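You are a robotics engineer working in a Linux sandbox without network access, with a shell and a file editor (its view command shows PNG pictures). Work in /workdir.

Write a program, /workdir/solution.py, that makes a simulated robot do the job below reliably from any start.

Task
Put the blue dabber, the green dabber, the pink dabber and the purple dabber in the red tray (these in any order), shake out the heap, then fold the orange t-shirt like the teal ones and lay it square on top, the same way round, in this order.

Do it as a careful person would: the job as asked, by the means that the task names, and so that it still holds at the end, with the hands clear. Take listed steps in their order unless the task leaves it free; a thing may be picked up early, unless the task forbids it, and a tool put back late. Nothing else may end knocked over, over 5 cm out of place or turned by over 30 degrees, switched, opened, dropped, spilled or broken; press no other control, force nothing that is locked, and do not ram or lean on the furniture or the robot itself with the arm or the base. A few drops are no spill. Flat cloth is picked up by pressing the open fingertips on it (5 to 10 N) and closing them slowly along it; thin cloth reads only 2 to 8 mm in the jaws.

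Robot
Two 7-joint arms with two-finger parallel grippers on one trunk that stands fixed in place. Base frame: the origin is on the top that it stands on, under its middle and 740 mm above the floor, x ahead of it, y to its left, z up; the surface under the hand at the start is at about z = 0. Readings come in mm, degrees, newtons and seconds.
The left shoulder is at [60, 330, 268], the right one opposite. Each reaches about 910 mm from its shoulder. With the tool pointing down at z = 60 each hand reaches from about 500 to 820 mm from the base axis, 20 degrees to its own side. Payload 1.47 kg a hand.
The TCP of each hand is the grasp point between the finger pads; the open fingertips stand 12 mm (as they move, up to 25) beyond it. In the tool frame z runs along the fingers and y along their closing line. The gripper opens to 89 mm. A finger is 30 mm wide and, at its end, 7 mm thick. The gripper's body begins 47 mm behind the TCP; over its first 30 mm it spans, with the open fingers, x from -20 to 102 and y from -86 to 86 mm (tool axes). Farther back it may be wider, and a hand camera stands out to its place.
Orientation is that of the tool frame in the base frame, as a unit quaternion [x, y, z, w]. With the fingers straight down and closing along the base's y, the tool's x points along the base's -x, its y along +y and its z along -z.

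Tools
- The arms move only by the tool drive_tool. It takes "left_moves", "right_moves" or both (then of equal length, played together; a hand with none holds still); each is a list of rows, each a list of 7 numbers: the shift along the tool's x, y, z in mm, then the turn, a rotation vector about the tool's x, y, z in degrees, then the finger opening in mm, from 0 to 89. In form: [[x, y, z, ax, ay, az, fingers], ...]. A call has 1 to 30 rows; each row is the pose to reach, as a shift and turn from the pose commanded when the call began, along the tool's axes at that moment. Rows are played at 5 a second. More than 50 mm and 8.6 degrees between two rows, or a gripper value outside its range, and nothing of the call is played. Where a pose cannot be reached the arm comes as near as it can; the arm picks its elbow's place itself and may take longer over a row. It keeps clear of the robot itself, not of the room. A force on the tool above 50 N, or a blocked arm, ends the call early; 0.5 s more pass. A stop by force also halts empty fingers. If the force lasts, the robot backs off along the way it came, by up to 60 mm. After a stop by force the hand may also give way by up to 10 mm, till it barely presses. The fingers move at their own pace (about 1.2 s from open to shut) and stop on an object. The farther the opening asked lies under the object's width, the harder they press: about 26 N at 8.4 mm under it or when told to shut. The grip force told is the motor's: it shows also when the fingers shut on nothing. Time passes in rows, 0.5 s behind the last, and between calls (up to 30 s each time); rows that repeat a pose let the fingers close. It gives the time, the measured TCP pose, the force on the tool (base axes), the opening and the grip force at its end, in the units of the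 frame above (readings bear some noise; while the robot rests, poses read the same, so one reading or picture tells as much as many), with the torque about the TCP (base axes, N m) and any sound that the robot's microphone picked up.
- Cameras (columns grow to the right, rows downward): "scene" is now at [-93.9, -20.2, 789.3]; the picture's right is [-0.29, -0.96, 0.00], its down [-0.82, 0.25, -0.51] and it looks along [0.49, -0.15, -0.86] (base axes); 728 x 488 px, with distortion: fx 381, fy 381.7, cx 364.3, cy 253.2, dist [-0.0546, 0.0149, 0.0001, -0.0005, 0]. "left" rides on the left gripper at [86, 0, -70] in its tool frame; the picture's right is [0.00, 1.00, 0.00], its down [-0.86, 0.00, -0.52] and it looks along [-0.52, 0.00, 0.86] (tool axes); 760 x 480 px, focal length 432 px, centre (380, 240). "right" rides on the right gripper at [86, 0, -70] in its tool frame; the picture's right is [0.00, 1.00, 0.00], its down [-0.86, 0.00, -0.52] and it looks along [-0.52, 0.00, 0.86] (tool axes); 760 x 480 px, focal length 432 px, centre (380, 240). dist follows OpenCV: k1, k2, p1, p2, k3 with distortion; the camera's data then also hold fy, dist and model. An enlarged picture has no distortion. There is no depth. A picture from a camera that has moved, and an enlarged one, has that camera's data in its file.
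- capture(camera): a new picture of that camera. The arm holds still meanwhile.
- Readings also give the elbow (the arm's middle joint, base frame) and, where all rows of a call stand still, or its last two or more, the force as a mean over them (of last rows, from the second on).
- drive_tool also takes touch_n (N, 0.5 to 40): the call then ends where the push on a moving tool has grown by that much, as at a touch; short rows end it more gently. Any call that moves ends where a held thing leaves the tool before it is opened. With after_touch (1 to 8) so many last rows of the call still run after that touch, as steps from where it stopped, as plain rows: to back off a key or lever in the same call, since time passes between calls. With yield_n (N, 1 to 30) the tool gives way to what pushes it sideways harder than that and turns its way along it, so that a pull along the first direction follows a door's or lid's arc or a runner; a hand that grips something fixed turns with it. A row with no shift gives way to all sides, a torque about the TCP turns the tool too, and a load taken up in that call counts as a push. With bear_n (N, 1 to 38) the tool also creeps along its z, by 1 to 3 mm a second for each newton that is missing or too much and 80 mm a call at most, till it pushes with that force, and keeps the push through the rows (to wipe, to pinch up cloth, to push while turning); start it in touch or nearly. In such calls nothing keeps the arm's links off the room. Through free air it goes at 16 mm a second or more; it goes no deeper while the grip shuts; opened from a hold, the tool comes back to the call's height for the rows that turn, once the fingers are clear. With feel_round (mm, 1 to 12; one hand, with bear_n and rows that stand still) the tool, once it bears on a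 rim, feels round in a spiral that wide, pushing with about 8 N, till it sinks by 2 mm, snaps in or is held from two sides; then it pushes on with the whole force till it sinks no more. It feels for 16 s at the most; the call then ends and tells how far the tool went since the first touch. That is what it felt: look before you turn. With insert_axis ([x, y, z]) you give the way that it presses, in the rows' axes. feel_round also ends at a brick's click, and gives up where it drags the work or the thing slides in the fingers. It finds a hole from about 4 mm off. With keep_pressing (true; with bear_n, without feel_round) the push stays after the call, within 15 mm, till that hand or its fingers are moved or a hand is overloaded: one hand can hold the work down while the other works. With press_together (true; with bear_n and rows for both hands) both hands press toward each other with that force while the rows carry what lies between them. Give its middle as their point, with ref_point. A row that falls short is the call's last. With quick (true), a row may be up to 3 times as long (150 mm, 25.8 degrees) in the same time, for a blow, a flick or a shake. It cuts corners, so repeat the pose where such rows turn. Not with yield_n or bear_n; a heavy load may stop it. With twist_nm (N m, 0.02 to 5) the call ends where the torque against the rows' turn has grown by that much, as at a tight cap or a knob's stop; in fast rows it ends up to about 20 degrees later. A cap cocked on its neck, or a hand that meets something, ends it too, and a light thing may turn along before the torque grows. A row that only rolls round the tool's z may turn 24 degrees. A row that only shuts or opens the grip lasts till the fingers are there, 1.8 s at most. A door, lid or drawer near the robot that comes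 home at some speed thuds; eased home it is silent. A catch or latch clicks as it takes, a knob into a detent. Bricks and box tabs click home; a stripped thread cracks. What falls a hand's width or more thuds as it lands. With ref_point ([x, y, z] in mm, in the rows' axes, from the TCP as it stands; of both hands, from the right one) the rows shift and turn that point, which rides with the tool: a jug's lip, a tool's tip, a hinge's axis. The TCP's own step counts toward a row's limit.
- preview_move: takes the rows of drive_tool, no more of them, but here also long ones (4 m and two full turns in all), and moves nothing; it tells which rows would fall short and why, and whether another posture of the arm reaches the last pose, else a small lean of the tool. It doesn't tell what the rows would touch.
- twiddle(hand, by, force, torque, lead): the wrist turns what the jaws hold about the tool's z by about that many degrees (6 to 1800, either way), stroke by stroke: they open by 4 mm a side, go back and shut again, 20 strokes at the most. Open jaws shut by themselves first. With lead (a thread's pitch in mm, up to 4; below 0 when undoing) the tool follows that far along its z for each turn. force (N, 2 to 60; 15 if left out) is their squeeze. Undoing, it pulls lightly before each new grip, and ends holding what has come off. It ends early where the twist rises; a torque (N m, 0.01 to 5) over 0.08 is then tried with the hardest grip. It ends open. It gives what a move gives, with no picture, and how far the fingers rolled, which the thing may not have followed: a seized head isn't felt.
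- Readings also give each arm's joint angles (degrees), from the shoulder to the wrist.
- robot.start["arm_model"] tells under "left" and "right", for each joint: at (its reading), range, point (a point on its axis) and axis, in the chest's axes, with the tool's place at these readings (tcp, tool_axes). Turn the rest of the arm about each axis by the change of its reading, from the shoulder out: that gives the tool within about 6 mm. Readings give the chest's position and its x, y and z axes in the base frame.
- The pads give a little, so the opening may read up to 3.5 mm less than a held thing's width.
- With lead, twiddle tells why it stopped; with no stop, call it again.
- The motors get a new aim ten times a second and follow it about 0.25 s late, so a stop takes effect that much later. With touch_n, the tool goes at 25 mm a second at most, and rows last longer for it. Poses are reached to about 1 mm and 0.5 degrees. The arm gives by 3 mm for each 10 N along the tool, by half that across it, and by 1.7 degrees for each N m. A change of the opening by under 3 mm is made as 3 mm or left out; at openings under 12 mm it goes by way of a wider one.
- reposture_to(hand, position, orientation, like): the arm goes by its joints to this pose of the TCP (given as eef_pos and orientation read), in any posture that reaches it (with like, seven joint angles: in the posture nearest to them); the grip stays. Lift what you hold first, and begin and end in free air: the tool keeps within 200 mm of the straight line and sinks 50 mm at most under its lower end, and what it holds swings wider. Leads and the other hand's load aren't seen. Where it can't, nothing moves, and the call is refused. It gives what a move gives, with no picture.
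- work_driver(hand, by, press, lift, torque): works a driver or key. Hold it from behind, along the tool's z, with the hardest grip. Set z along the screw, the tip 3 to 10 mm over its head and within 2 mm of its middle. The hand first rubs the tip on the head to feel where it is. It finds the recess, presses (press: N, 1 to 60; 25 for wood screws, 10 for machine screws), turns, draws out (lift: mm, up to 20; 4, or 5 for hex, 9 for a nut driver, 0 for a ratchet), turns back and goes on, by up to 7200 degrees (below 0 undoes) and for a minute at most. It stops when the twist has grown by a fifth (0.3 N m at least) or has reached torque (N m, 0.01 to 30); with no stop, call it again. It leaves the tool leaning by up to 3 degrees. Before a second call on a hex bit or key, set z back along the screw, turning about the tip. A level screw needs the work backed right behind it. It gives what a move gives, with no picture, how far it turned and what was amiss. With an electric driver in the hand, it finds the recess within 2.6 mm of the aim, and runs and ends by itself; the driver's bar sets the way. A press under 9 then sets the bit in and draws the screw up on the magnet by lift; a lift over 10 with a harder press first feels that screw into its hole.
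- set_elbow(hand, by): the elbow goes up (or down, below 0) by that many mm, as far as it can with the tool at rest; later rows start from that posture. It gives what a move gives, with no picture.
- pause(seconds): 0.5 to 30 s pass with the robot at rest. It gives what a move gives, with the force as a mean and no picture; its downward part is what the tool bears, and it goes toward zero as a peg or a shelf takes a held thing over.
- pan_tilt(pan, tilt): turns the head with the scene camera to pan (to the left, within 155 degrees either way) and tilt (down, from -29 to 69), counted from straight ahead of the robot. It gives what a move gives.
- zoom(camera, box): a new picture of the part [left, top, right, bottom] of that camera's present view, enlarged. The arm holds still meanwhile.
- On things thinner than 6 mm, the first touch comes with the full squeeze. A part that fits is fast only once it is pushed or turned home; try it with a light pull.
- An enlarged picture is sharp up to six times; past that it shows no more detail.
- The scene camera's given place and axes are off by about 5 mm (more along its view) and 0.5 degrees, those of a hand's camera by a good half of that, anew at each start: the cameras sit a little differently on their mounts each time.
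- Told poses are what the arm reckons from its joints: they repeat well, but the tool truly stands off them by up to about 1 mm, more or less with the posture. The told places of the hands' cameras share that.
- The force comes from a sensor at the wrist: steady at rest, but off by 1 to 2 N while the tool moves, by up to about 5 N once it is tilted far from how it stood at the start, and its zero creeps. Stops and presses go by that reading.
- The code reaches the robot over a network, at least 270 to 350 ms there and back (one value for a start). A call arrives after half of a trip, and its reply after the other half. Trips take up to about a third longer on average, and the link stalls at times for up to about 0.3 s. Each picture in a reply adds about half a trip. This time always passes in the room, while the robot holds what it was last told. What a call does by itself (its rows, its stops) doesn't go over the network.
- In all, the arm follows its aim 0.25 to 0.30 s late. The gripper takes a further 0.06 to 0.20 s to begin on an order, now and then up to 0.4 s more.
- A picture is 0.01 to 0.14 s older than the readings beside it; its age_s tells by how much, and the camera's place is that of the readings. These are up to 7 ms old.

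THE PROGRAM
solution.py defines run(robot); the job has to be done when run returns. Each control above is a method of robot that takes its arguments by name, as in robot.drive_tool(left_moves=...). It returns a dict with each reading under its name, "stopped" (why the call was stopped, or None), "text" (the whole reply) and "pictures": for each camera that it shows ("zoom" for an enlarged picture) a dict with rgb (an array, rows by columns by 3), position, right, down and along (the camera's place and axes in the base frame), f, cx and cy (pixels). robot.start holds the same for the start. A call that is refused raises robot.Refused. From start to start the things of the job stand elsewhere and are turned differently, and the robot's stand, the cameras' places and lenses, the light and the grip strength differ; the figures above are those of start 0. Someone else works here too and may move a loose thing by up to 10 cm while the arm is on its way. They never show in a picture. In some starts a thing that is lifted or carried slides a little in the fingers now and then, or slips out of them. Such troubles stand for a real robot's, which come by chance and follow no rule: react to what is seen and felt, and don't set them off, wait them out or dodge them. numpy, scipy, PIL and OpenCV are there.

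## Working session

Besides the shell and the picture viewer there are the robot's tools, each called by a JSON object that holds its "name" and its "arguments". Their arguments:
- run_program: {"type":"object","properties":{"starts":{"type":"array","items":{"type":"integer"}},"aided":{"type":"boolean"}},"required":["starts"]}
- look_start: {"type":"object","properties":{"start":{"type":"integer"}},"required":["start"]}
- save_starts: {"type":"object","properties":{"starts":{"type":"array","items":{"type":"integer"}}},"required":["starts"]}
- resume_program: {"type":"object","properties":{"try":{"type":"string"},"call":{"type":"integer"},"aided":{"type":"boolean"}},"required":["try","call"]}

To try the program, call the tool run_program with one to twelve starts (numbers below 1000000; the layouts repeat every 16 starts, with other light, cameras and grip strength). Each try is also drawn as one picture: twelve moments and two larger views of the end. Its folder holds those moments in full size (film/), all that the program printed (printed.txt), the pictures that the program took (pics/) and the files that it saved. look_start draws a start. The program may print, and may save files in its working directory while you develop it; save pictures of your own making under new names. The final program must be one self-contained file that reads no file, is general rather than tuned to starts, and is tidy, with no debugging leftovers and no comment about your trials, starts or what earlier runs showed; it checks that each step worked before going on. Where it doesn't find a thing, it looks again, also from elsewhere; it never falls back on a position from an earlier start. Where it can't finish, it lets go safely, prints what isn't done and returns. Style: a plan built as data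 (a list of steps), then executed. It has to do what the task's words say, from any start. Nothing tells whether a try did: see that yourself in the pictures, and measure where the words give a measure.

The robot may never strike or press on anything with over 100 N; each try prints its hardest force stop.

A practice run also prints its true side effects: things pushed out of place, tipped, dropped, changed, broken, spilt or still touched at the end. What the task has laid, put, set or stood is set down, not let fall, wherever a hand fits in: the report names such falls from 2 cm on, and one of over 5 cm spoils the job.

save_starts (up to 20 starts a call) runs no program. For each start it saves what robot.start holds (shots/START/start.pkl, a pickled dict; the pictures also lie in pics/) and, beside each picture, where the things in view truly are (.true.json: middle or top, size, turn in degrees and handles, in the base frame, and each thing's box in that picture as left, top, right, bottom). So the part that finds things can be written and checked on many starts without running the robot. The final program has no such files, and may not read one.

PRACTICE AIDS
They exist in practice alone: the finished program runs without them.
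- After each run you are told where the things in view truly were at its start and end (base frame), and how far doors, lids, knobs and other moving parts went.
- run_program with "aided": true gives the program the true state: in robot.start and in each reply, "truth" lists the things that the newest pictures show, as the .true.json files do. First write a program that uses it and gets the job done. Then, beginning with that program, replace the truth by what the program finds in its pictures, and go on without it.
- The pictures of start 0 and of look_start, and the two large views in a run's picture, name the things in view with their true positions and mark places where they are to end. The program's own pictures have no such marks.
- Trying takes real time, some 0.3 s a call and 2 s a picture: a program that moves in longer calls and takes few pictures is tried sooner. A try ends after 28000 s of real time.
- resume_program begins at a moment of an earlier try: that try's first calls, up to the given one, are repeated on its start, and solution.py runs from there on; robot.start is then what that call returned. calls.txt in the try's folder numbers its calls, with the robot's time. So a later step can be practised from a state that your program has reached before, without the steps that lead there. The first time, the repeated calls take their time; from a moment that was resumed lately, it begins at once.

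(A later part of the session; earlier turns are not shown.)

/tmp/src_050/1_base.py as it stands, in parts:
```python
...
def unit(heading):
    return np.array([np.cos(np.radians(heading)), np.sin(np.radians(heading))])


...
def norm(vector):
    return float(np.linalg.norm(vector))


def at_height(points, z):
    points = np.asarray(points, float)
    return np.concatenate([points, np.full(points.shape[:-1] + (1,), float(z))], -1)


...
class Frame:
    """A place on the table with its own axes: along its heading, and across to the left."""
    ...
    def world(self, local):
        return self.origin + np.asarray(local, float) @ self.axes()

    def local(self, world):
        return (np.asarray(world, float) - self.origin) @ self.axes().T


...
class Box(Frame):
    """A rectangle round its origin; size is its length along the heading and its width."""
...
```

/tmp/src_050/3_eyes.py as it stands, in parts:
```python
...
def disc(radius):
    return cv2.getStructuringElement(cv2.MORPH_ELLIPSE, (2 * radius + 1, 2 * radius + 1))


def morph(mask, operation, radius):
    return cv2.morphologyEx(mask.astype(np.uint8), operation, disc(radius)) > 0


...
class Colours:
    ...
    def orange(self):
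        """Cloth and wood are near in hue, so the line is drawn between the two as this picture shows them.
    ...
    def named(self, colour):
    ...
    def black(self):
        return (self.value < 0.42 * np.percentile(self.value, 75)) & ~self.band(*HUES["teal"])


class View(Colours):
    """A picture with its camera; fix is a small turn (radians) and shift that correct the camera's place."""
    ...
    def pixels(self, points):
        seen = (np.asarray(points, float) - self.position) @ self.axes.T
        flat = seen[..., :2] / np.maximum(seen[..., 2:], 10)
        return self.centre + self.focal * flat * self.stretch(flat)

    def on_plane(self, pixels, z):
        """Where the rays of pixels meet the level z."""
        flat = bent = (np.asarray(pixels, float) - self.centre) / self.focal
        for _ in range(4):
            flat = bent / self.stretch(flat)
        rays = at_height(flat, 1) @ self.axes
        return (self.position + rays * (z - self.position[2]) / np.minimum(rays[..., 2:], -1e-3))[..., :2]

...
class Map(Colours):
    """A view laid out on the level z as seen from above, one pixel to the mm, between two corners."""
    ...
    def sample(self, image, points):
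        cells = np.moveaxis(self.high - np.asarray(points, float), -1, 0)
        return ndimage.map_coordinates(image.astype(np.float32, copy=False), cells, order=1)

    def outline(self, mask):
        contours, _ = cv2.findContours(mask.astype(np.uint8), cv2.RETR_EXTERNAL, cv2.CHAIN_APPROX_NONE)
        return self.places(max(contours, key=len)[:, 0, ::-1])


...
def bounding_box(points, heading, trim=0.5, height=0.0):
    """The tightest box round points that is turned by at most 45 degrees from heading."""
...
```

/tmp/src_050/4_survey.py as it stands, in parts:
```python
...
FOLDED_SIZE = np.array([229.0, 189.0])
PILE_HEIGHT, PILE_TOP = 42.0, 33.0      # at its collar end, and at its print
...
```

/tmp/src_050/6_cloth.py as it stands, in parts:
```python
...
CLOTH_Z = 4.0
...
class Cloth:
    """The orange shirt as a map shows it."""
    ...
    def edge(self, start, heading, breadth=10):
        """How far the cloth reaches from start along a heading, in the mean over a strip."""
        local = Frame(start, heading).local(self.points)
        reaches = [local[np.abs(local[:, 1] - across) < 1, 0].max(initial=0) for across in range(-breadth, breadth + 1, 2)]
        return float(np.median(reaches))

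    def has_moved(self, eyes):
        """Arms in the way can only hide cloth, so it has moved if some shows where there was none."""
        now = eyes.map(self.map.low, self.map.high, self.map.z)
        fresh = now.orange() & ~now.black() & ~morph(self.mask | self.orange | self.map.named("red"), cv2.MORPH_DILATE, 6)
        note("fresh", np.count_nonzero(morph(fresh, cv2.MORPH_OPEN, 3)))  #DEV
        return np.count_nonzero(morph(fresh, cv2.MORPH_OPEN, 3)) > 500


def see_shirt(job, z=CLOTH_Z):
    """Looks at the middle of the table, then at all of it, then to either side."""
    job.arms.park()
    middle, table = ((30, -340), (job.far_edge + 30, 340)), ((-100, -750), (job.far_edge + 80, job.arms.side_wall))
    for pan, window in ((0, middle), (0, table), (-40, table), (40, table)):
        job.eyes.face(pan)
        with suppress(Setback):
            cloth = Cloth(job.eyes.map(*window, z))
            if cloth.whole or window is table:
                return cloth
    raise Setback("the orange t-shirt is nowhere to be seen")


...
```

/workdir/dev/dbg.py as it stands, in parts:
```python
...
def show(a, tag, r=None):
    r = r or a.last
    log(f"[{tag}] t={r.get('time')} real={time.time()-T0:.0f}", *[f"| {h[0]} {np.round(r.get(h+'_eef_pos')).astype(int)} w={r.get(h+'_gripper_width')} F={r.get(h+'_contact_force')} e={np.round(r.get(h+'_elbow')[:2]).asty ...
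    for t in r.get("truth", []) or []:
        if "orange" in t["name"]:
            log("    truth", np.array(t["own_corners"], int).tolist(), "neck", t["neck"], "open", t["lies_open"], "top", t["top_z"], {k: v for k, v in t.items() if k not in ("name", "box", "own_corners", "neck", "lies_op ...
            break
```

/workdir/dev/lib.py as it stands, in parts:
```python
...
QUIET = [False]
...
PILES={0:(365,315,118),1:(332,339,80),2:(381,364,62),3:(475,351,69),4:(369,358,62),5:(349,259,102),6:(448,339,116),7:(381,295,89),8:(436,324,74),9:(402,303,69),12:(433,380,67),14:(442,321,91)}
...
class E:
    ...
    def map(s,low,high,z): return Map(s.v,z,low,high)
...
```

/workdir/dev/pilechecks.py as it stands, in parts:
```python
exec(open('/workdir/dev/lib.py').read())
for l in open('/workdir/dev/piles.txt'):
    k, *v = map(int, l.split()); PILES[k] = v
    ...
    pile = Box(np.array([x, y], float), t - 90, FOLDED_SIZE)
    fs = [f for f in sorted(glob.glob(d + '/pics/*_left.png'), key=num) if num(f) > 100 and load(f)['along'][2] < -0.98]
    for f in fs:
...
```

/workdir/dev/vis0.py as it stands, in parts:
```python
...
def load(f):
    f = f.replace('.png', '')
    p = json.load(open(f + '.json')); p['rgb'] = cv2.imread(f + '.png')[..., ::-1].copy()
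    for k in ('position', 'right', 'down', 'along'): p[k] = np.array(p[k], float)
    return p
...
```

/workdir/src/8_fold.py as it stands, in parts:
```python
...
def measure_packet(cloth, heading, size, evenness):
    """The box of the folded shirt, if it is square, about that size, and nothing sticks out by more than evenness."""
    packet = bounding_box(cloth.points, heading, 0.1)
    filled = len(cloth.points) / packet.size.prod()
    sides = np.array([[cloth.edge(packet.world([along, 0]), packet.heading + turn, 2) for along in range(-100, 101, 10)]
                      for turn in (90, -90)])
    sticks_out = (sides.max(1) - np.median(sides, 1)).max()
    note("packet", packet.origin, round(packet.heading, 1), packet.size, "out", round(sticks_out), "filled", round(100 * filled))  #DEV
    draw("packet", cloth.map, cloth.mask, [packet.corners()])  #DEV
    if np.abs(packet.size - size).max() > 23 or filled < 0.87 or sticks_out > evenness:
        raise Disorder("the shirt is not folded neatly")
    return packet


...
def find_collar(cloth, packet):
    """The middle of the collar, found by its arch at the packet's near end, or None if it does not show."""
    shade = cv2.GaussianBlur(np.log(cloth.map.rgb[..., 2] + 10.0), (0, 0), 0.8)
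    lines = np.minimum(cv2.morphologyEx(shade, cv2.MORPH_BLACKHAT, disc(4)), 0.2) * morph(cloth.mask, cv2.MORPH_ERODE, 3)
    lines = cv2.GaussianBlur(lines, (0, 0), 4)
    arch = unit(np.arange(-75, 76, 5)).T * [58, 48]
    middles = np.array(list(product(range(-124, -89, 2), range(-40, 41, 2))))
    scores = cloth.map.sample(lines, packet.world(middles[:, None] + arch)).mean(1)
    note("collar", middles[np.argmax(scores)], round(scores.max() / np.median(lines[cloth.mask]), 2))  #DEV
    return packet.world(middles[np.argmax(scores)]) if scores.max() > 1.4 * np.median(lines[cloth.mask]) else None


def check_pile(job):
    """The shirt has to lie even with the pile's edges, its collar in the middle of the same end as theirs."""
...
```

View /workdir/pics/b.png

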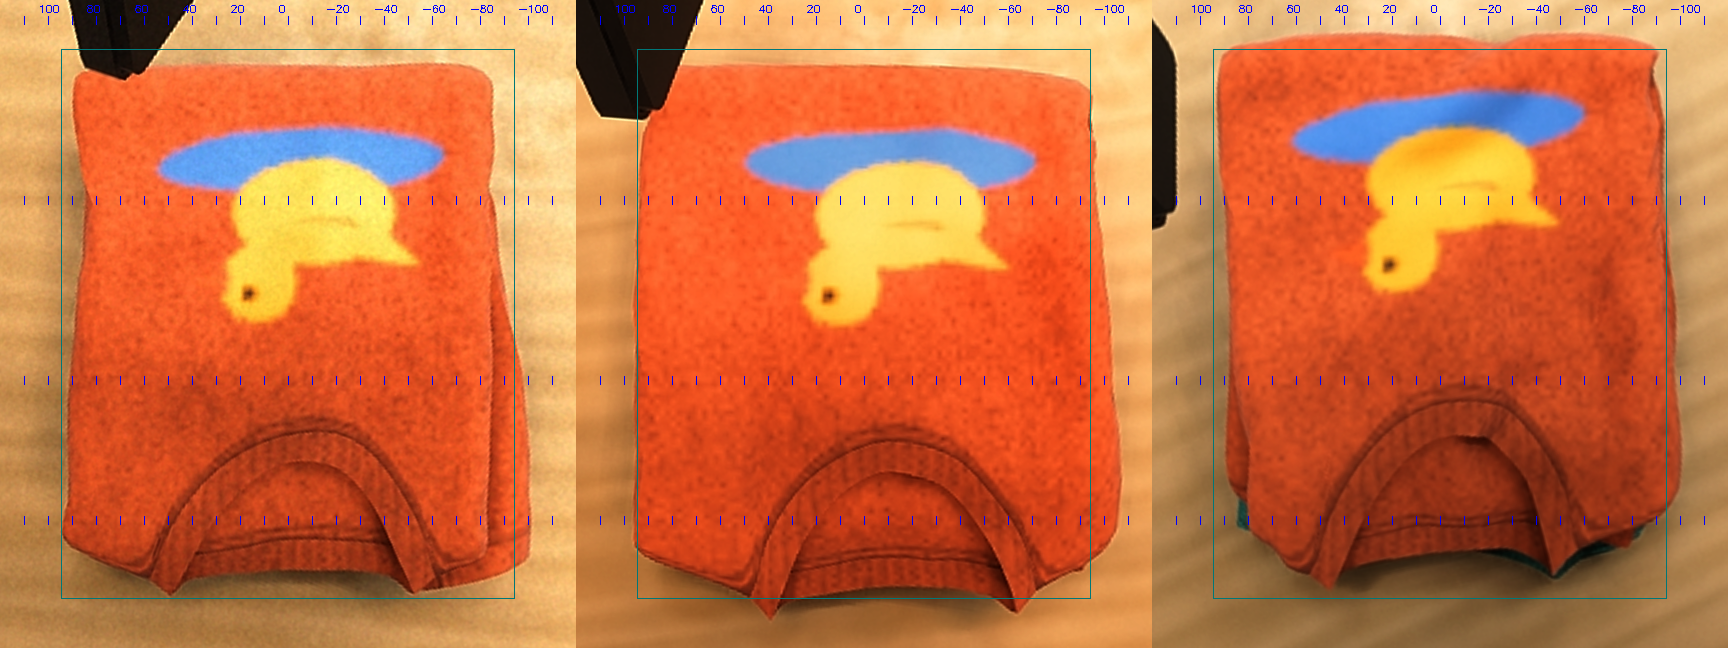

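View /workdir/pics/c.png

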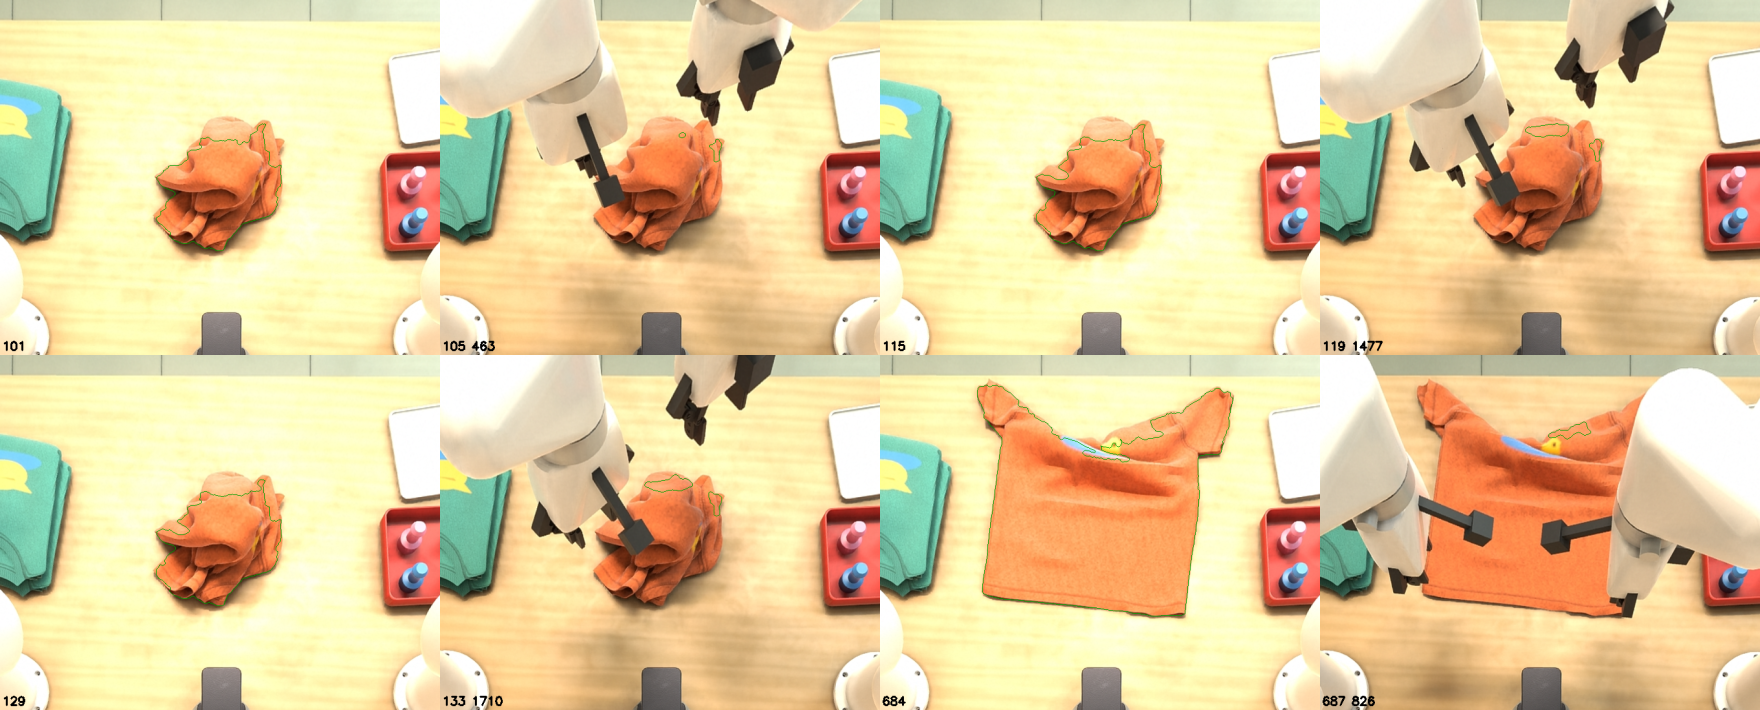

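```bash
cd /workdir && sed -n '1,/^class View/p' src/3_eyes.py; sed -n '/^class Map/,/def points/p' src/3_eyes.py; grep -n "orange()" src/*.py; cat > /tmp/q.py <<'E'
exec(open('/workdir/dev/lib.py').read())
for k, pts in ((101, [(385,-15),(375,-25),(350,-80),(345,-85),(310,70),(300,-20),(420,0),(400,-100),(170,0),(150,60),(250,-120)]), (684, [(470,-50),(480,-80),(455,-60),(540,150),(500,-200),(500,0),(300,0),(100,0)])):
    m = Map(View(load(f'/workdir/runs/050_start520001/pics/{k}_zoom.png')), CLOTH_Z, (30, -340), (580, 340))
    for p in pts:
        i, j = (m.high - p).astype(int); print(k, p, m.rgb[i, j], round(float(m.hue[i, j]), 1), round(float(m.saturation[i, j]), 2), m.orange()[i, j])
E
python3 /tmp/q.py
```

```text
# ------------------------------------------------------------------------------------------- cameras

HEAD_TILT = 62.0
HUES = {"red": (-6, 11, 0.42), "green": (82, 140, 0.28), "teal": (143, 191, 0.27), "blue": (192, 228, 0.30),
        "purple": (-115, -42, 0.22), "pink": (-41, -3, 0.20)}      # lowest hue, highest hue, least saturation


def disc(radius):
    return cv2.getStructuringElement(cv2.MORPH_ELLIPSE, (2 * radius + 1, 2 * radius + 1))


def morph(mask, operation, radius):
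    return cv2.morphologyEx(mask.astype(np.uint8), operation, disc(radius)) > 0


def blobs(mask, least=1):
    """The connected parts of a mask with at least that many pixels, the largest first."""
    labels, _ = ndimage.label(mask)
    areas = np.bincount(labels.ravel())[1:]
    return [labels == i + 1 for i in np.argsort(-areas)[:12] if areas[i] >= least]


class Colours:
    """Colour classes of an image."""

    def __init__(self, rgb):
        self.rgb = rgb
        hsv = cv2.cvtColor(cv2.GaussianBlur(rgb.astype(np.float32) / 255, (0, 0), 0.8), cv2.COLOR_RGB2HSV)
        self.hue, self.saturation, self.value = (hsv[..., 0] + 120) % 360 - 120, hsv[..., 1], hsv[..., 2]
        self.glare = self.value > 0.975     # with its strongest channel cut off, a colour pales and shifts in hue

    def band(self, low, high, saturation):
        return (self.hue >= low) & (self.hue <= high) & (self.saturation >= saturation) & (self.value > 0.14)

    def usual(self, mask, *otherwise):
        """The median hue, saturation and value of a class; the given ones where too little of it shows."""
        if mask.sum() < 500:
            return otherwise
        return [np.median(channel[mask]) for channel in (self.hue, self.saturation, self.value)]

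    def wood(self):
        return self.usual(self.band(23, 62, 0.15) & (self.saturation < 0.5) & (self.value > 0.4) & ~self.glare, 38, 0.35, 0.85)

    def orange(self):
        """Cloth and wood are near in hue, so the line is drawn between the two as this picture shows them.

        Both are more saturated in the shade. In glare their colours overlap, and the picture's edges decide.
        """
        wood_hue, wood_saturation, _ = self.wood()
        hue, _, value = self.usual(self.band(11, min(27, wood_hue - 8), wood_saturation + 0.12), 18, 0.65, 0.8)
        sure = self.band(max(9.5, hue - 10), hue + min(0.33 * (wood_hue - hue), 8),
                         np.interp(self.value / value, (0.7, 1, 1.1), (0.56, 0.42, 0.36)))
        possible = sure | self.glare & self.band(hue, 45, 0.3)
        seeds = np.select([morph(sure, cv2.MORPH_ERODE, 4), ~possible], [1, 2]).astype(np.int32)
        flooded = cv2.watershed(cv2.GaussianBlur(self.rgb, (0, 0), 1.2), seeds) == 1
        return np.where(self.glare, flooded, sure)

    def named(self, colour):
        low, high, saturation = HUES[colour]
        if colour in ("red", "pink"):
            border = self.usual(self.band(-6, 11, 0.55), 3)[0] - 7
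            low, high = (border, high) if colour == "red" else (low, border)
        if colour == "blue":
            low, saturation = np.where(self.glare, 177, low), np.where(self.glare, 0.17, saturation)
        return morph(self.band(low, high, saturation), cv2.MORPH_OPEN, 1)

    def print_yellow(self):
        return self.band(31, 62, 0.55)

    def print_blue(self):
        """In the shade the blue of the shirts' print is nearly grey."""
        return (self.rgb[..., 2] > 0.95 * self.rgb[..., :2].max(-1)) & (self.value > 0.2)

    def black(self):
        return (self.value < 0.42 * np.percentile(self.value, 75)) & ~self.band(*HUES["teal"])


class View(Colours):
class Map(Colours):
    """A view laid out on the level z as seen from above, one pixel to the mm, between two corners."""

    def __init__(self, view, z, low, high):
        self.low, self.high, self.z, self.eye = low, np.round(high), z, view.position
        rows, columns = np.round(self.high - low).astype(int)
        grid = self.places(np.stack(np.mgrid[:rows, :columns], -1))
        source = view.pixels(at_height(grid, z)).astype(np.float32)
        super().__init__(cv2.remap(view.rgb, source[..., 0], source[..., 1], cv2.INTER_LINEAR))

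    def places(self, cells):
        return self.high - cells

    def points(self, mask):
src/4_survey.py:109:    return np.count_nonzero(job.pile.distance(top.points(top.orange())) < -15) > 1500
src/5_dabbers.py:34:    cloth = view.named("teal") | view.orange()
src/6_cloth.py:16:        self.orange = morph(self.map.orange() & ~tray, cv2.MORPH_OPEN, 2)
src/6_cloth.py:41:        fresh = now.orange() & ~now.black() & ~morph(self.mask | self.orange | self.map.named("red"), cv2.MORPH_DILATE, 6)
src/7_shake.py:88:        parts = blobs(morph(upright(view.orange() & ~view.black()), cv2.MORPH_CLOSE, 2), 2000)
101 (385, -15) [255 208 154] 31.7 0.4 False
101 (375, -25) [254 203 147] 31.4 0.42 False
101 (350, -80) [255 170 103] 26.3 0.6 False
101 (345, -85) [254 167 103] 25.4 0.59 False
101 (310, 70) [254 178 119] 26.1 0.53 True
101 (300, -20) [255 156  87] 24.1 0.66 True
101 (420, 0) [254 254 192] 59.7 0.24 False
101 (400, -100) [255 255 204] 60.1 0.2 False
101 (170, 0) [255 255 210] 60.2 0.18 False
101 (150, 60) [255 255 195] 60.2 0.24 False
101 (250, -120) [253 253 220] 59.7 0.13 False
684 (470, -50) [250 206 154] 33.4 0.38 False
684 (480, -80) [250 174 113] 26.9 0.54 True
684 (455, -60) [251 187 127] 29.1 0.49 False
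684 (540, 150) [255 255 191] 59.1 0.26 False
684 (500, -200) [205 108  65] 19.2 0.67 True
684 (500, 0) [255 255 195] 60.3 0.23 False
684 (300, 0) [254 168 100] 26.5 0.61 True
684 (100, 0) [254 254 194] 60.2 0.24 False
```

```bash
cd /workdir && cat > dev/collar2.py <<'E'
exec(open('/workdir/dev/lib.py').read())
QUIET[0] = True
for l in open('/workdir/dev/piles.txt'):
    k, *v = map(int, l.split()); PILES[k] = v
NECK = {450005:(252,220),460010:(295,318),470012:(350,423),480014:(334,317),490007:(278,298),500009:(305,347),510004:(285,401),520001:(220,351),530006:(347,283),540000:(271,270),550003:(382,393),560013:(362,318),410007:(275,288)}
num = lambda f: int(os.path.basename(f).split('_')[0])
def new_collar(cloth, packet):
    shade = cv2.GaussianBlur(np.log(cloth.map.rgb[..., 2] + 10.0), (0, 0), 0.8)
    lines = np.minimum(cv2.morphologyEx(shade, cv2.MORPH_BLACKHAT, disc(4)), 0.2) * morph(cloth.mask, cv2.MORPH_ERODE, 3)
    lines = cv2.GaussianBlur(lines, (0, 0), 3)
    arches = np.array(list(product(range(-124, -89, 2), range(-40, 41, 2), range(52, 73, 4), (60,))))
    rims = (arches[:, None, None, 2:] - np.array([0, 14])[:, None, None]) * unit(np.arange(-75, 76, 5)).T
    scores = cloth.map.sample(lines, packet.world(arches[:, None, :2] + rims.reshape(len(arches), -1, 2))).mean(1)
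    return arches[np.argmax(scores)], scores.max() / np.median(lines[cloth.mask])
ims = []
for d in sorted(glob.glob('/workdir/runs/050_*')) + sorted(glob.glob('/workdir/runs/04[45]_*')):
    n = int(d.split('start')[-1]); x, y, t = PILES[n % 16]
    pile = Box(np.array([x, y], float), t - 90, FOLDED_SIZE)
    fs = [f for f in sorted(glob.glob(d + '/pics/*_left.png'), key=num) if num(f) > 100 and load(f)['along'][2] < -0.98]
    for f in fs:
        v = View(load(f)); c = Cloth(Map(v, PILE_HEIGHT + 12, pile.origin - 190, pile.origin + 190))
        p = bounding_box(c.points, pile.heading, 0.1); old = p.local(find_collar(c, p)); new, s = new_collar(c, p)
        _, wrong = new_collar(c, Box(p.origin, p.heading + 90, p.size)); _, wrong2 = new_collar(c, Box(p.origin, p.heading + 180, p.size))
        tr = round(p.local(NECK[n])[1]) if n in NECK and f == fs[-1] else None
        if tr is not None or s < 2.2: print(n, num(f), 'old', round(old[1]), 'new', new, round(s, 2), 'true', tr, 'wrong', round(wrong, 2), round(wrong2, 2))
        k = 1.1; a, cc = np.meshgrid(np.arange(-30, -130, -1 / k), np.arange(105, -105, -1 / k), indexing='ij')
        src = v.pixels(at_height(p.world(np.stack([a, cc], -1)), 54)).astype(np.float32)
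        im = cv2.remap(v.rgb, src[..., 0], src[..., 1], cv2.INTER_CUBIC); im = np.clip((im / 255.) ** 1.6 * 255, 0, 255).astype(np.uint8)
        cv2.circle(im, (int((105 - old[1]) * k), 100), 3, (0, 0, 255), -1); cv2.line(im, (int((105 - new[1]) * k), 10), (int((105 - new[1]) * k), 95), (0, 255, 0), 1)
        cv2.putText(im, f'{n} old {old[1]:.0f} new {new[1]}', (2, 10), 0, 0.4, (0, 0, 255), 1); ims.append(im)
ims += [ims[0] * 0] * (-len(ims) % 7)
cv2.imwrite('/workdir/pics/c.png', np.vstack([np.hstack(ims[i:i + 7]) for i in range(0, len(ims), 7)])[..., ::-1])
E
time python3 dev/collar2.py
```

```text
450005 242 old -8 new [-106   -8   72   60] 2.66 true -12 wrong 2.02 1.16
460010 454 old 2 new [-120   -6   72   60] 3.32 true -6 wrong 1.92 0.96
470012 422 old 4 new [-118    4   72   60] 2.77 true 4 wrong 1.32 0.83
480014 294 old 10 new [-116    0   72   60] 2.77 true 2 wrong 1.61 0.82
490007 249 old 6 new [-120   -4   72   60] 3.77 true 3 wrong 1.93 1.17
500009 249 old 8 new [-118   -4   72   60] 3.72 true 9 wrong 2.02 0.83
510004 245 old 12 new [-118    0   72   60] 3.23 true 6 wrong 1.52 1.32
520001 879 old -8 new [-116   -8   72   60] 3.54 true -3 wrong 1.96 0.94
530006 246 old -6 new [-118  -16   72   60] 3.45 true -7 wrong 1.94 1.0
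540000 253 old 6 new [-108    4   72   60] 2.86 true 8 wrong 2.15 0.98
550003 632 old 6 new [-102    4   64   60] 3.32 true -4 wrong 2.12 1.2
560013 249 old 12 new [-114   -4   72   60] 2.85 true 11 wrong 1.4 1.04
410007 231 old -8 new [-114   -8   72   60] 2.9 true -5 wrong 1.74 1.52
real	0m15.247s
user	0m14.824s
sys	0m0.769s
```

View /workdir/pics/c.png

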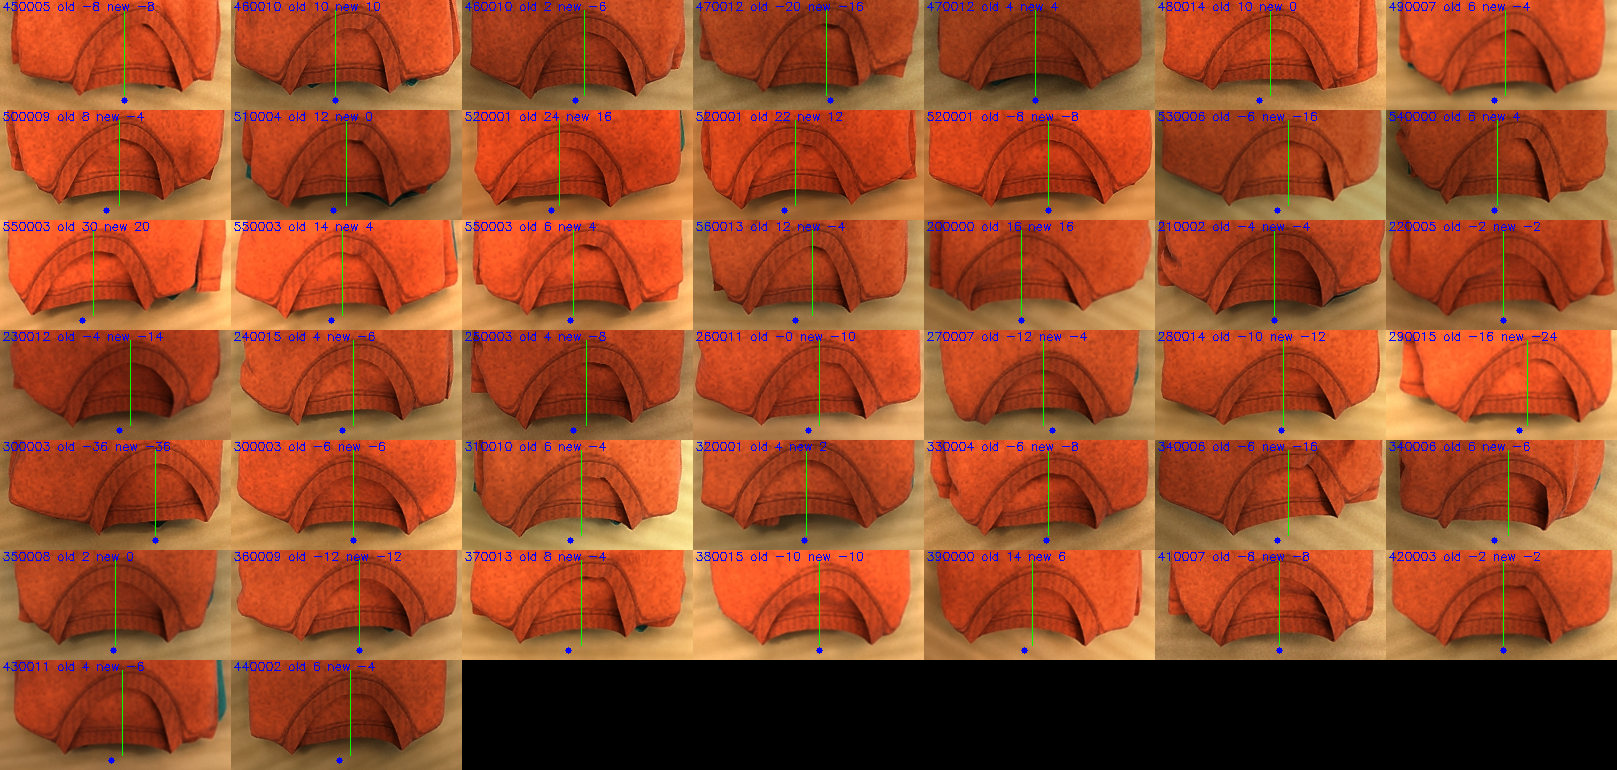

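```bash
cd /workdir && python3 - <<'E'
p='src/8_fold.py'; s=open(p).read()
s=s.replace('''    """The middle of the collar, found by its arch at the packet's near end, or None if it does not show."""''',
'''    """The middle between the two tips of the collar's arch at the packet's near end, or None if it does not show."""''')
s=s.replace('''    return packet.world(middles[np.argmax(scores)]) if scores.max() > 1.4 * np.median(lines[cloth.mask]) else None
''','''    if scores.max() < 1.4 * np.median(lines[cloth.mask]):
        return None
    along, across = (packet.local(cloth.outline) - middles[np.argmax(scores)]).T
    return cloth.outline[[np.argmin(along + 0.01 * (across - tip) ** 2) for tip in (53, -53)]].mean(0)
''')
open(p,'w').write(s)
p='dev/collar2.py'; s=open(p).read()
s=s.replace("if tr is not None or s < 2.2: print(n, num(f), 'old', round(old[1]), 'new', new, round(s, 2), 'true', tr, 'wrong', round(wrong, 2), round(wrong2, 2))","if tr is not None or abs(old[1]) > 13: print(n, num(f), 'tips', round(old[1]), round(Frame(p.origin, pile.heading).local(p.world(old))[1]), 'true', tr)")
s=s.replace("cv2.line(im, (int((105 - new[1]) * k), 10), (int((105 - new[1]) * k), 95), (0, 255, 0), 1)","").replace("old {old[1]:.0f} new {new[1]}","{old[1]:.0f}")
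open(p,'w').write(s)
p='src/6_cloth.py'; s=open(p).read()
a=s.index('    def has_moved'); b=s.index('\n\ndef see_shirt')
s=s[:a]+'''    def has_moved(self, eyes):
        """Arms in the way only hide cloth, so it has moved if some shows where there was none and a shift explains it."""
        now = eyes.map(self.map.low, self.map.high, self.map.z)
        others = morph(self.orange & ~self.mask | self.map.named("red") & ~self.mask, cv2.MORPH_DILATE, 6)
        shown, before = now.orange() & ~now.black() & ~others, morph(self.mask, cv2.MORPH_DILATE, 6)
        fresh = np.count_nonzero(morph(shown & ~before, cv2.MORPH_OPEN, 3))
        overlaps = cv2.matchTemplate(np.pad(before, 120).astype(np.float32), shown.astype(np.float32), cv2.TM_CCORR)
        note("fresh", fresh, round(overlaps.max() - overlaps[120, 120]))  #DEV
        return fresh > 4000 or min(fresh, overlaps.max() - overlaps[120, 120]) > 500
'''+s[b:]
open(p,'w').write(s)
E
python3 dev/collar2.py
cat > dev/moved2.py <<'E'
exec(open('/workdir/dev/lib.py').read())
said = []
def note(*x): said.append(x)
num = lambda f: int(os.path.basename(f).split('_')[0])
class S:
    def __init__(s, v, d): s.v, s.d = v, np.array(d, float)
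    def map(s, low, high, z): return Map(s.v, z, np.array(low) - s.d, high - s.d)
for name in sys.argv[1:]:
  base = None
  for f in sorted(glob.glob(f'/workdir/runs/{name}/pics/*_zoom.png'), key=num):
    v = View(load(f))
    c = v.on_plane(np.array(v.hue.shape[::-1]) / 2, 0); w = norm(v.on_plane([0, 244], 0) - v.on_plane([727, 244], 0))
    if abs(c[1]) > 60 or w < 650: continue
    m = Map(v, CLOTH_Z, (30, -340), (620, 340)); hands = m.black()[:-120].mean()
    if base is not None and num(f) - base[0] < 8 and hands > base[2] + 0.01:
        out = []
        for d in ((0, 0), (12, 8), (-20, 15), (30, -40), (-70, -70)):
            r = base[1].has_moved(S(v, d)); out.append((int(r), *map(int, said[-1][1:])))
        if out[0][1] > 200 or '520001' not in name: print(name[9:], num(f), out)
    try: base = num(f), Cloth(m), hands
    except Setback: base = None
E
time python3 dev/moved2.py 050_start520001 050_start490007
```

```text
450005 242 tips -13 -18 true -12
460010 454 tips -4 -2 true -6
470012 422 tips 3 5 true 4
480014 294 tips 3 2 true 2
490007 249 tips 0 5 true 3
500009 249 tips 5 4 true 9
510004 245 tips 8 4 true 6
520001 320 tips 22 29 true None
520001 879 tips -6 -6 true -3
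530006 246 tips -10 -10 true -7
540000 253 tips 4 5 true 8
550003 249 tips 26 32 true None
550003 632 tips -1 2 true -4
560013 249 tips 8 10 true 11
290015 227 tips -18 -25 true None
300003 234 tips -33 -41 true None
410007 231 tips -6 -5 true -5
520001 105 [(0, 463, 285), (1, 2324, 2281), (1, 1924, 1692), (1, 7593, 7284), (1, 16412, 16270)]
520001 119 [(1, 1479, 586), (1, 3530, 2807), (1, 2263, 1455), (1, 8464, 7570), (1, 16323, 15500)]
520001 133 [(1, 1710, 825), (1, 3823, 2959), (1, 2431, 1423), (1, 9012, 7889), (1, 16333, 15324)]
520001 675 [(0, 248, 290), (1, 2461, 3236), (1, 6746, 7069), (1, 9178, 9347), (1, 26793, 26660)]
520001 687 [(1, 826, 600), (1, 2980, 3569), (1, 6819, 6978), (1, 9007, 9061), (1, 26427, 26103)]
520001 700 [(0, 238, 190), (1, 2496, 3206), (1, 6976, 7332), (1, 18134, 18318), (1, 39908, 39743)]
490007 105 [(0, 0, 0), (1, 725, 1172), (1, 2259, 2497), (1, 7903, 7956), (1, 20195, 20254)]
490007 138 [(0, 0, 0), (0, 268, 1953), (1, 6366, 6821), (1, 13527, 13527), (1, 23764, 23886)]
490007 168 [(0, 0, 0), (1, 1705, 2955), (1, 7123, 7785), (1, 20255, 20399), (1, 34546, 34781)]
490007 183 [(0, 0, 0), (0, 0, 1227), (1, 3523, 4948), (1, 4672, 4747), (1, 15960, 16089)]
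490007 217 [(0, 0, 0), (0, 0, 268), (1, 2658, 2746), (1, 2663, 2799), (1, 10184, 10296)]
real	1m4.912s
user	1m2.912s
sys	0m3.997s
```

View /workdir/pics/c.png

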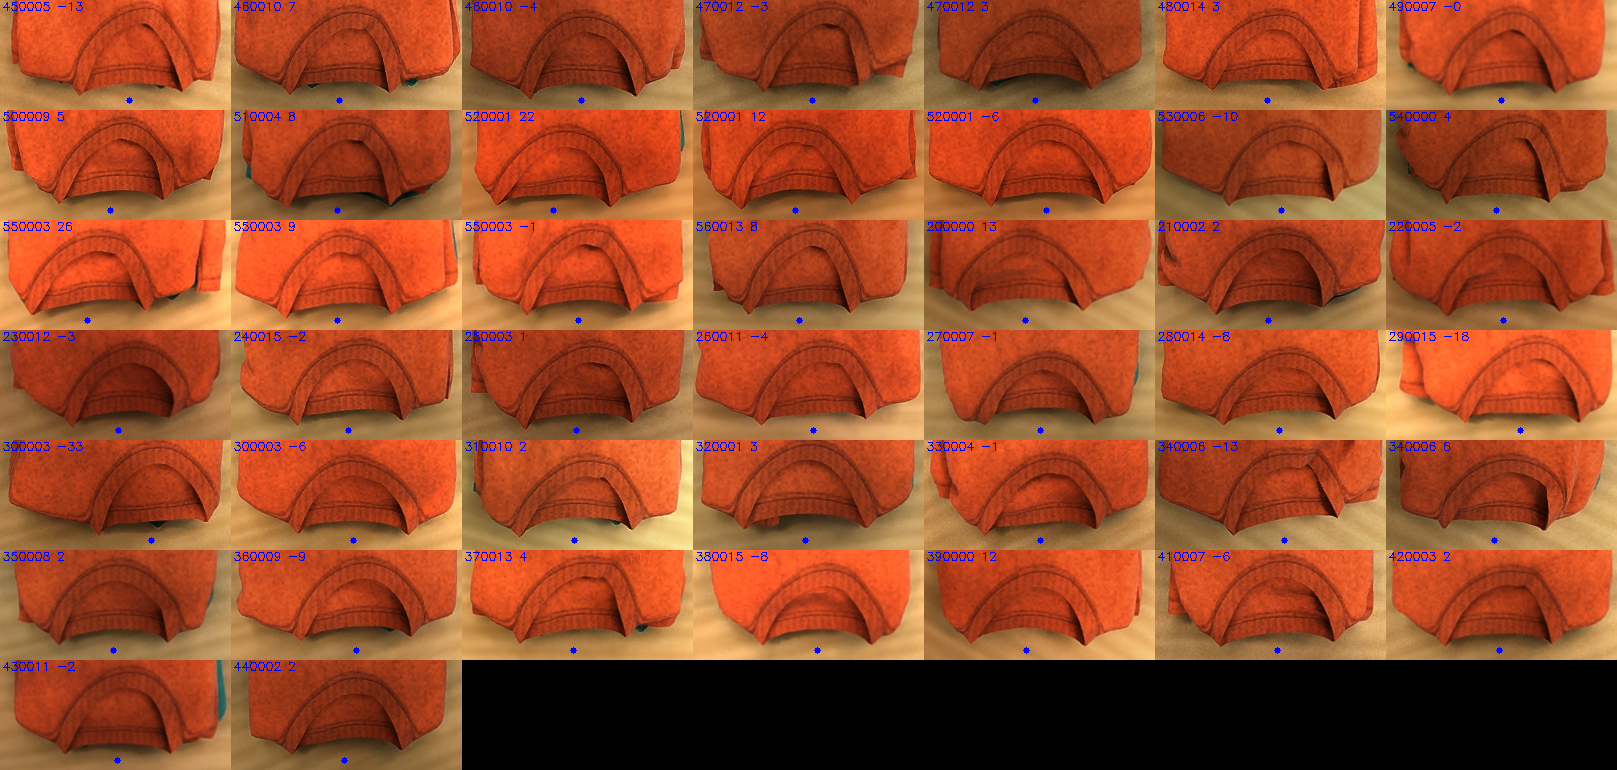

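```bash
cd /workdir && python3 - <<'E'
p='src/6_cloth.py'; s=open(p).read()
s=s.replace("return fresh > 4000 or min(fresh, overlaps.max() - overlaps[120, 120]) > 500","return fresh > 4000 or (fresh > 500 and overlaps.max() - overlaps[120, 120] > 1200)")
s=s.replace('morph(self.orange & ~self.mask | self.map.named("red") & ~self.mask, cv2.MORPH_DILATE, 6)','morph((self.orange | self.map.named("red")) & ~self.mask, cv2.MORPH_DILATE, 6)')
open(p,'w').write(s)
E
cat > /tmp/q.py <<'E'
exec(open('/workdir/dev/lib.py').read())
QUIET[0] = True
for l in open('/workdir/dev/piles.txt'):
    k, *v = map(int, l.split()); PILES[k] = v
num = lambda f: int(os.path.basename(f).split('_')[0])
rows=[]
for d in sorted(glob.glob('/workdir/runs/050_*')) + sorted(glob.glob('/workdir/runs/04[45]_*'))+ sorted(glob.glob('/workdir/runs/03[69]_*')):
    n = int(d.split('start')[-1]); x, y, t = PILES[n % 16]
    pile = Box(np.array([x, y], float), t - 90, FOLDED_SIZE)
    f = sorted(glob.glob(d + '/pics/*_left.png'), key=num)[-1]
    c = Cloth(Map(View(load(f)), PILE_HEIGHT + 12, pile.origin - 190, pile.origin + 190)); p = bounding_box(c.points, pile.heading, 0.1)
    sides = np.array([[c.edge(p.world([a, 0]), p.heading + turn, 2) for a in range(-100, 101, 10)] for turn in (90, -90)])
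    col = find_collar(c, p)
    rows.append((round((sides.max(1)-np.percentile(sides,25,axis=1)).max(),1), n, round((sides.max(1)-np.median(sides,1)).max(),1), round(p.local(col)[1]), round(Frame(p.origin,pile.heading).local(col)[1])))
for r in sorted(rows)[::-1][:16]: print(*r)
print(len(rows), 'collar', [(r[1], r[3], r[4]) for r in rows if max(abs(r[3]),abs(r[4]))>17])
E
python3 /tmp/q.py
```

```text
19.4 290015 10.7 -18 -25
18.6 2000 15.6 -6 -11
17.7 260011 10.2 -4 -12
17.7 52003 9.4 2 -1
17.6 300003 13.6 -6 -13
15.1 480014 8.2 3 2
14.7 280014 7.8 -8 -17
14.4 420003 8.0 2 2
14.3 220005 8.1 -2 0
14.0 95009 11.4 -12 -12
12.7 140014 8.1 -12 -22
12.5 25005 9.5 -1 -6
12.4 530006 5.0 -10 -10
12.2 85014 6.9 10 12
12.1 320001 6.1 3 5
11.5 200000 6.7 13 18
60 collar [(450005, -13, -18), (200000, 13, 18), (290015, -18, -25), (140014, -12, -22), (35007, 14, 21)]
```

```bash
cd /workdir && python3 - <<'E'
p='src/8_fold.py'; s=open(p).read()
s=s.replace('''    sticks_out = (sides.max(1) - np.median(sides, 1)).max()
''','''    sticks_out = (sides.max(1) - np.median(sides, 1)).max()
    fans_out = (sides.max(1) - np.percentile(sides, 25, axis=1)).max()      # as where one layer lies askew
''')
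s=s.replace("or sticks_out > evenness:","or sticks_out > evenness or fans_out > 14.5:")
open(p,'w').write(s)
E
./final.sh && diff /tmp/solution_050.py solution.py; cp solution.py /tmp/solution_051.py; rm -rf /tmp/src_051; cp -r src /tmp/src_051
cat > /tmp/q.py <<'E'
exec(open('/workdir/dev/lib.py').read())
exec(open('/workdir/solution.py').read())
for l in open('/workdir/dev/piles.txt'):
    k, *v = map(int, l.split()); PILES[k] = v
num = lambda f: int(os.path.basename(f).split('_')[0])
from types import SimpleNamespace as N
for d in sorted(glob.glob('/workdir/runs/050_*')):
    n = int(d.split('start')[-1]); x, y, t = PILES[n % 16]
    for f in [f for f in sorted(glob.glob(d + '/pics/*_left.png'), key=num) if num(f) > 100 and load(f)['along'][2] < -0.98]:
        look_down = lambda job, xy, z: Map(View(load(f)), z, xy - 190, xy + 190)
        try: check_pile(N(pile=Box(np.array([x, y], float), t - 90, FOLDED_SIZE), arms=N(park=lambda: 0)))
        except Setback as e: print(n, num(f), e)
for a, b in ((115,119),(129,133),(684,687)):
    L = lambda k: View(load(f'/workdir/runs/050_start520001/pics/{k}_zoom.png'))
    c = Cloth(Map(L(a), CLOTH_Z, (30, -340), (578.4, 340)))
    print(c.has_moved(E(L(b))), c.has_moved(N(map=lambda lo, hi, z: Map(L(b), z, np.array(lo) + 25, hi + 25))))
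E
python3 /tmp/q.py; for n in 570002 580008 590011 610015 620001 630003 640014 650012 660005 670000; do ls -d runs/*start$n 2>/dev/null; done
```

```text
undefined set()
unused {'run', '_'}
twice []
896c896
<         """Arms in the way can only hide cloth, so it has moved if some shows where there was none."""
---
>         """Arms in the way only hide cloth, so it has moved if some shows where there was none and a shift explains it."""
898,899c898,902
<         fresh = now.orange() & ~now.black() & ~morph(self.mask | self.orange | self.map.named("red"), cv2.MORPH_DILATE, 6)
<         return np.count_nonzero(morph(fresh, cv2.MORPH_OPEN, 3)) > 500
---
>         others = morph((self.orange | self.map.named("red")) & ~self.mask, cv2.MORPH_DILATE, 6)
>         shown, before = now.orange() & ~now.black() & ~others, morph(self.mask, cv2.MORPH_DILATE, 6)
>         fresh = np.count_nonzero(morph(shown & ~before, cv2.MORPH_OPEN, 3))
>         overlaps = cv2.matchTemplate(np.pad(before, 120).astype(np.float32), shown.astype(np.float32), cv2.TM_CCORR)
>         return fresh > 4000 or (fresh > 500 and overlaps.max() - overlaps[120, 120] > 1200)
1434c1437,1438
<     if np.abs(packet.size - size).max() > 23 or filled < 0.87 or sticks_out > evenness:
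---
>     fans_out = (sides.max(1) - np.percentile(sides, 25, axis=1)).max()      # as where one layer lies askew
>     if np.abs(packet.size - size).max() > 23 or filled < 0.87 or sticks_out > evenness or fans_out > 14.5:
1542c1546
<     """The middle of the collar, found by its arch at the packet's near end, or None if it does not show."""
---
>     """The middle between the two tips of the collar's arch at the packet's near end, or None if it does not show."""
1549c1553,1556
<     return packet.world(middles[np.argmax(scores)]) if scores.max() > 1.4 * np.median(lines[cloth.mask]) else None
---
>     if scores.max() < 1.4 * np.median(lines[cloth.mask]):
>         return None
>     along, across = (packet.local(cloth.outline) - middles[np.argmax(scores)]).T
>     return cloth.outline[[np.argmin(along + 0.01 * (across - tip) ** 2) for tip in (53, -53)]].mean(0)
460010 253 the shirt does not lie square on the pile
480014 294 the shirt is not folded neatly
520001 320 the collar does not show in the middle
550003 249 the shirt is not folded neatly
550003 464 the shirt is not folded neatly
False True
False True
False True
```

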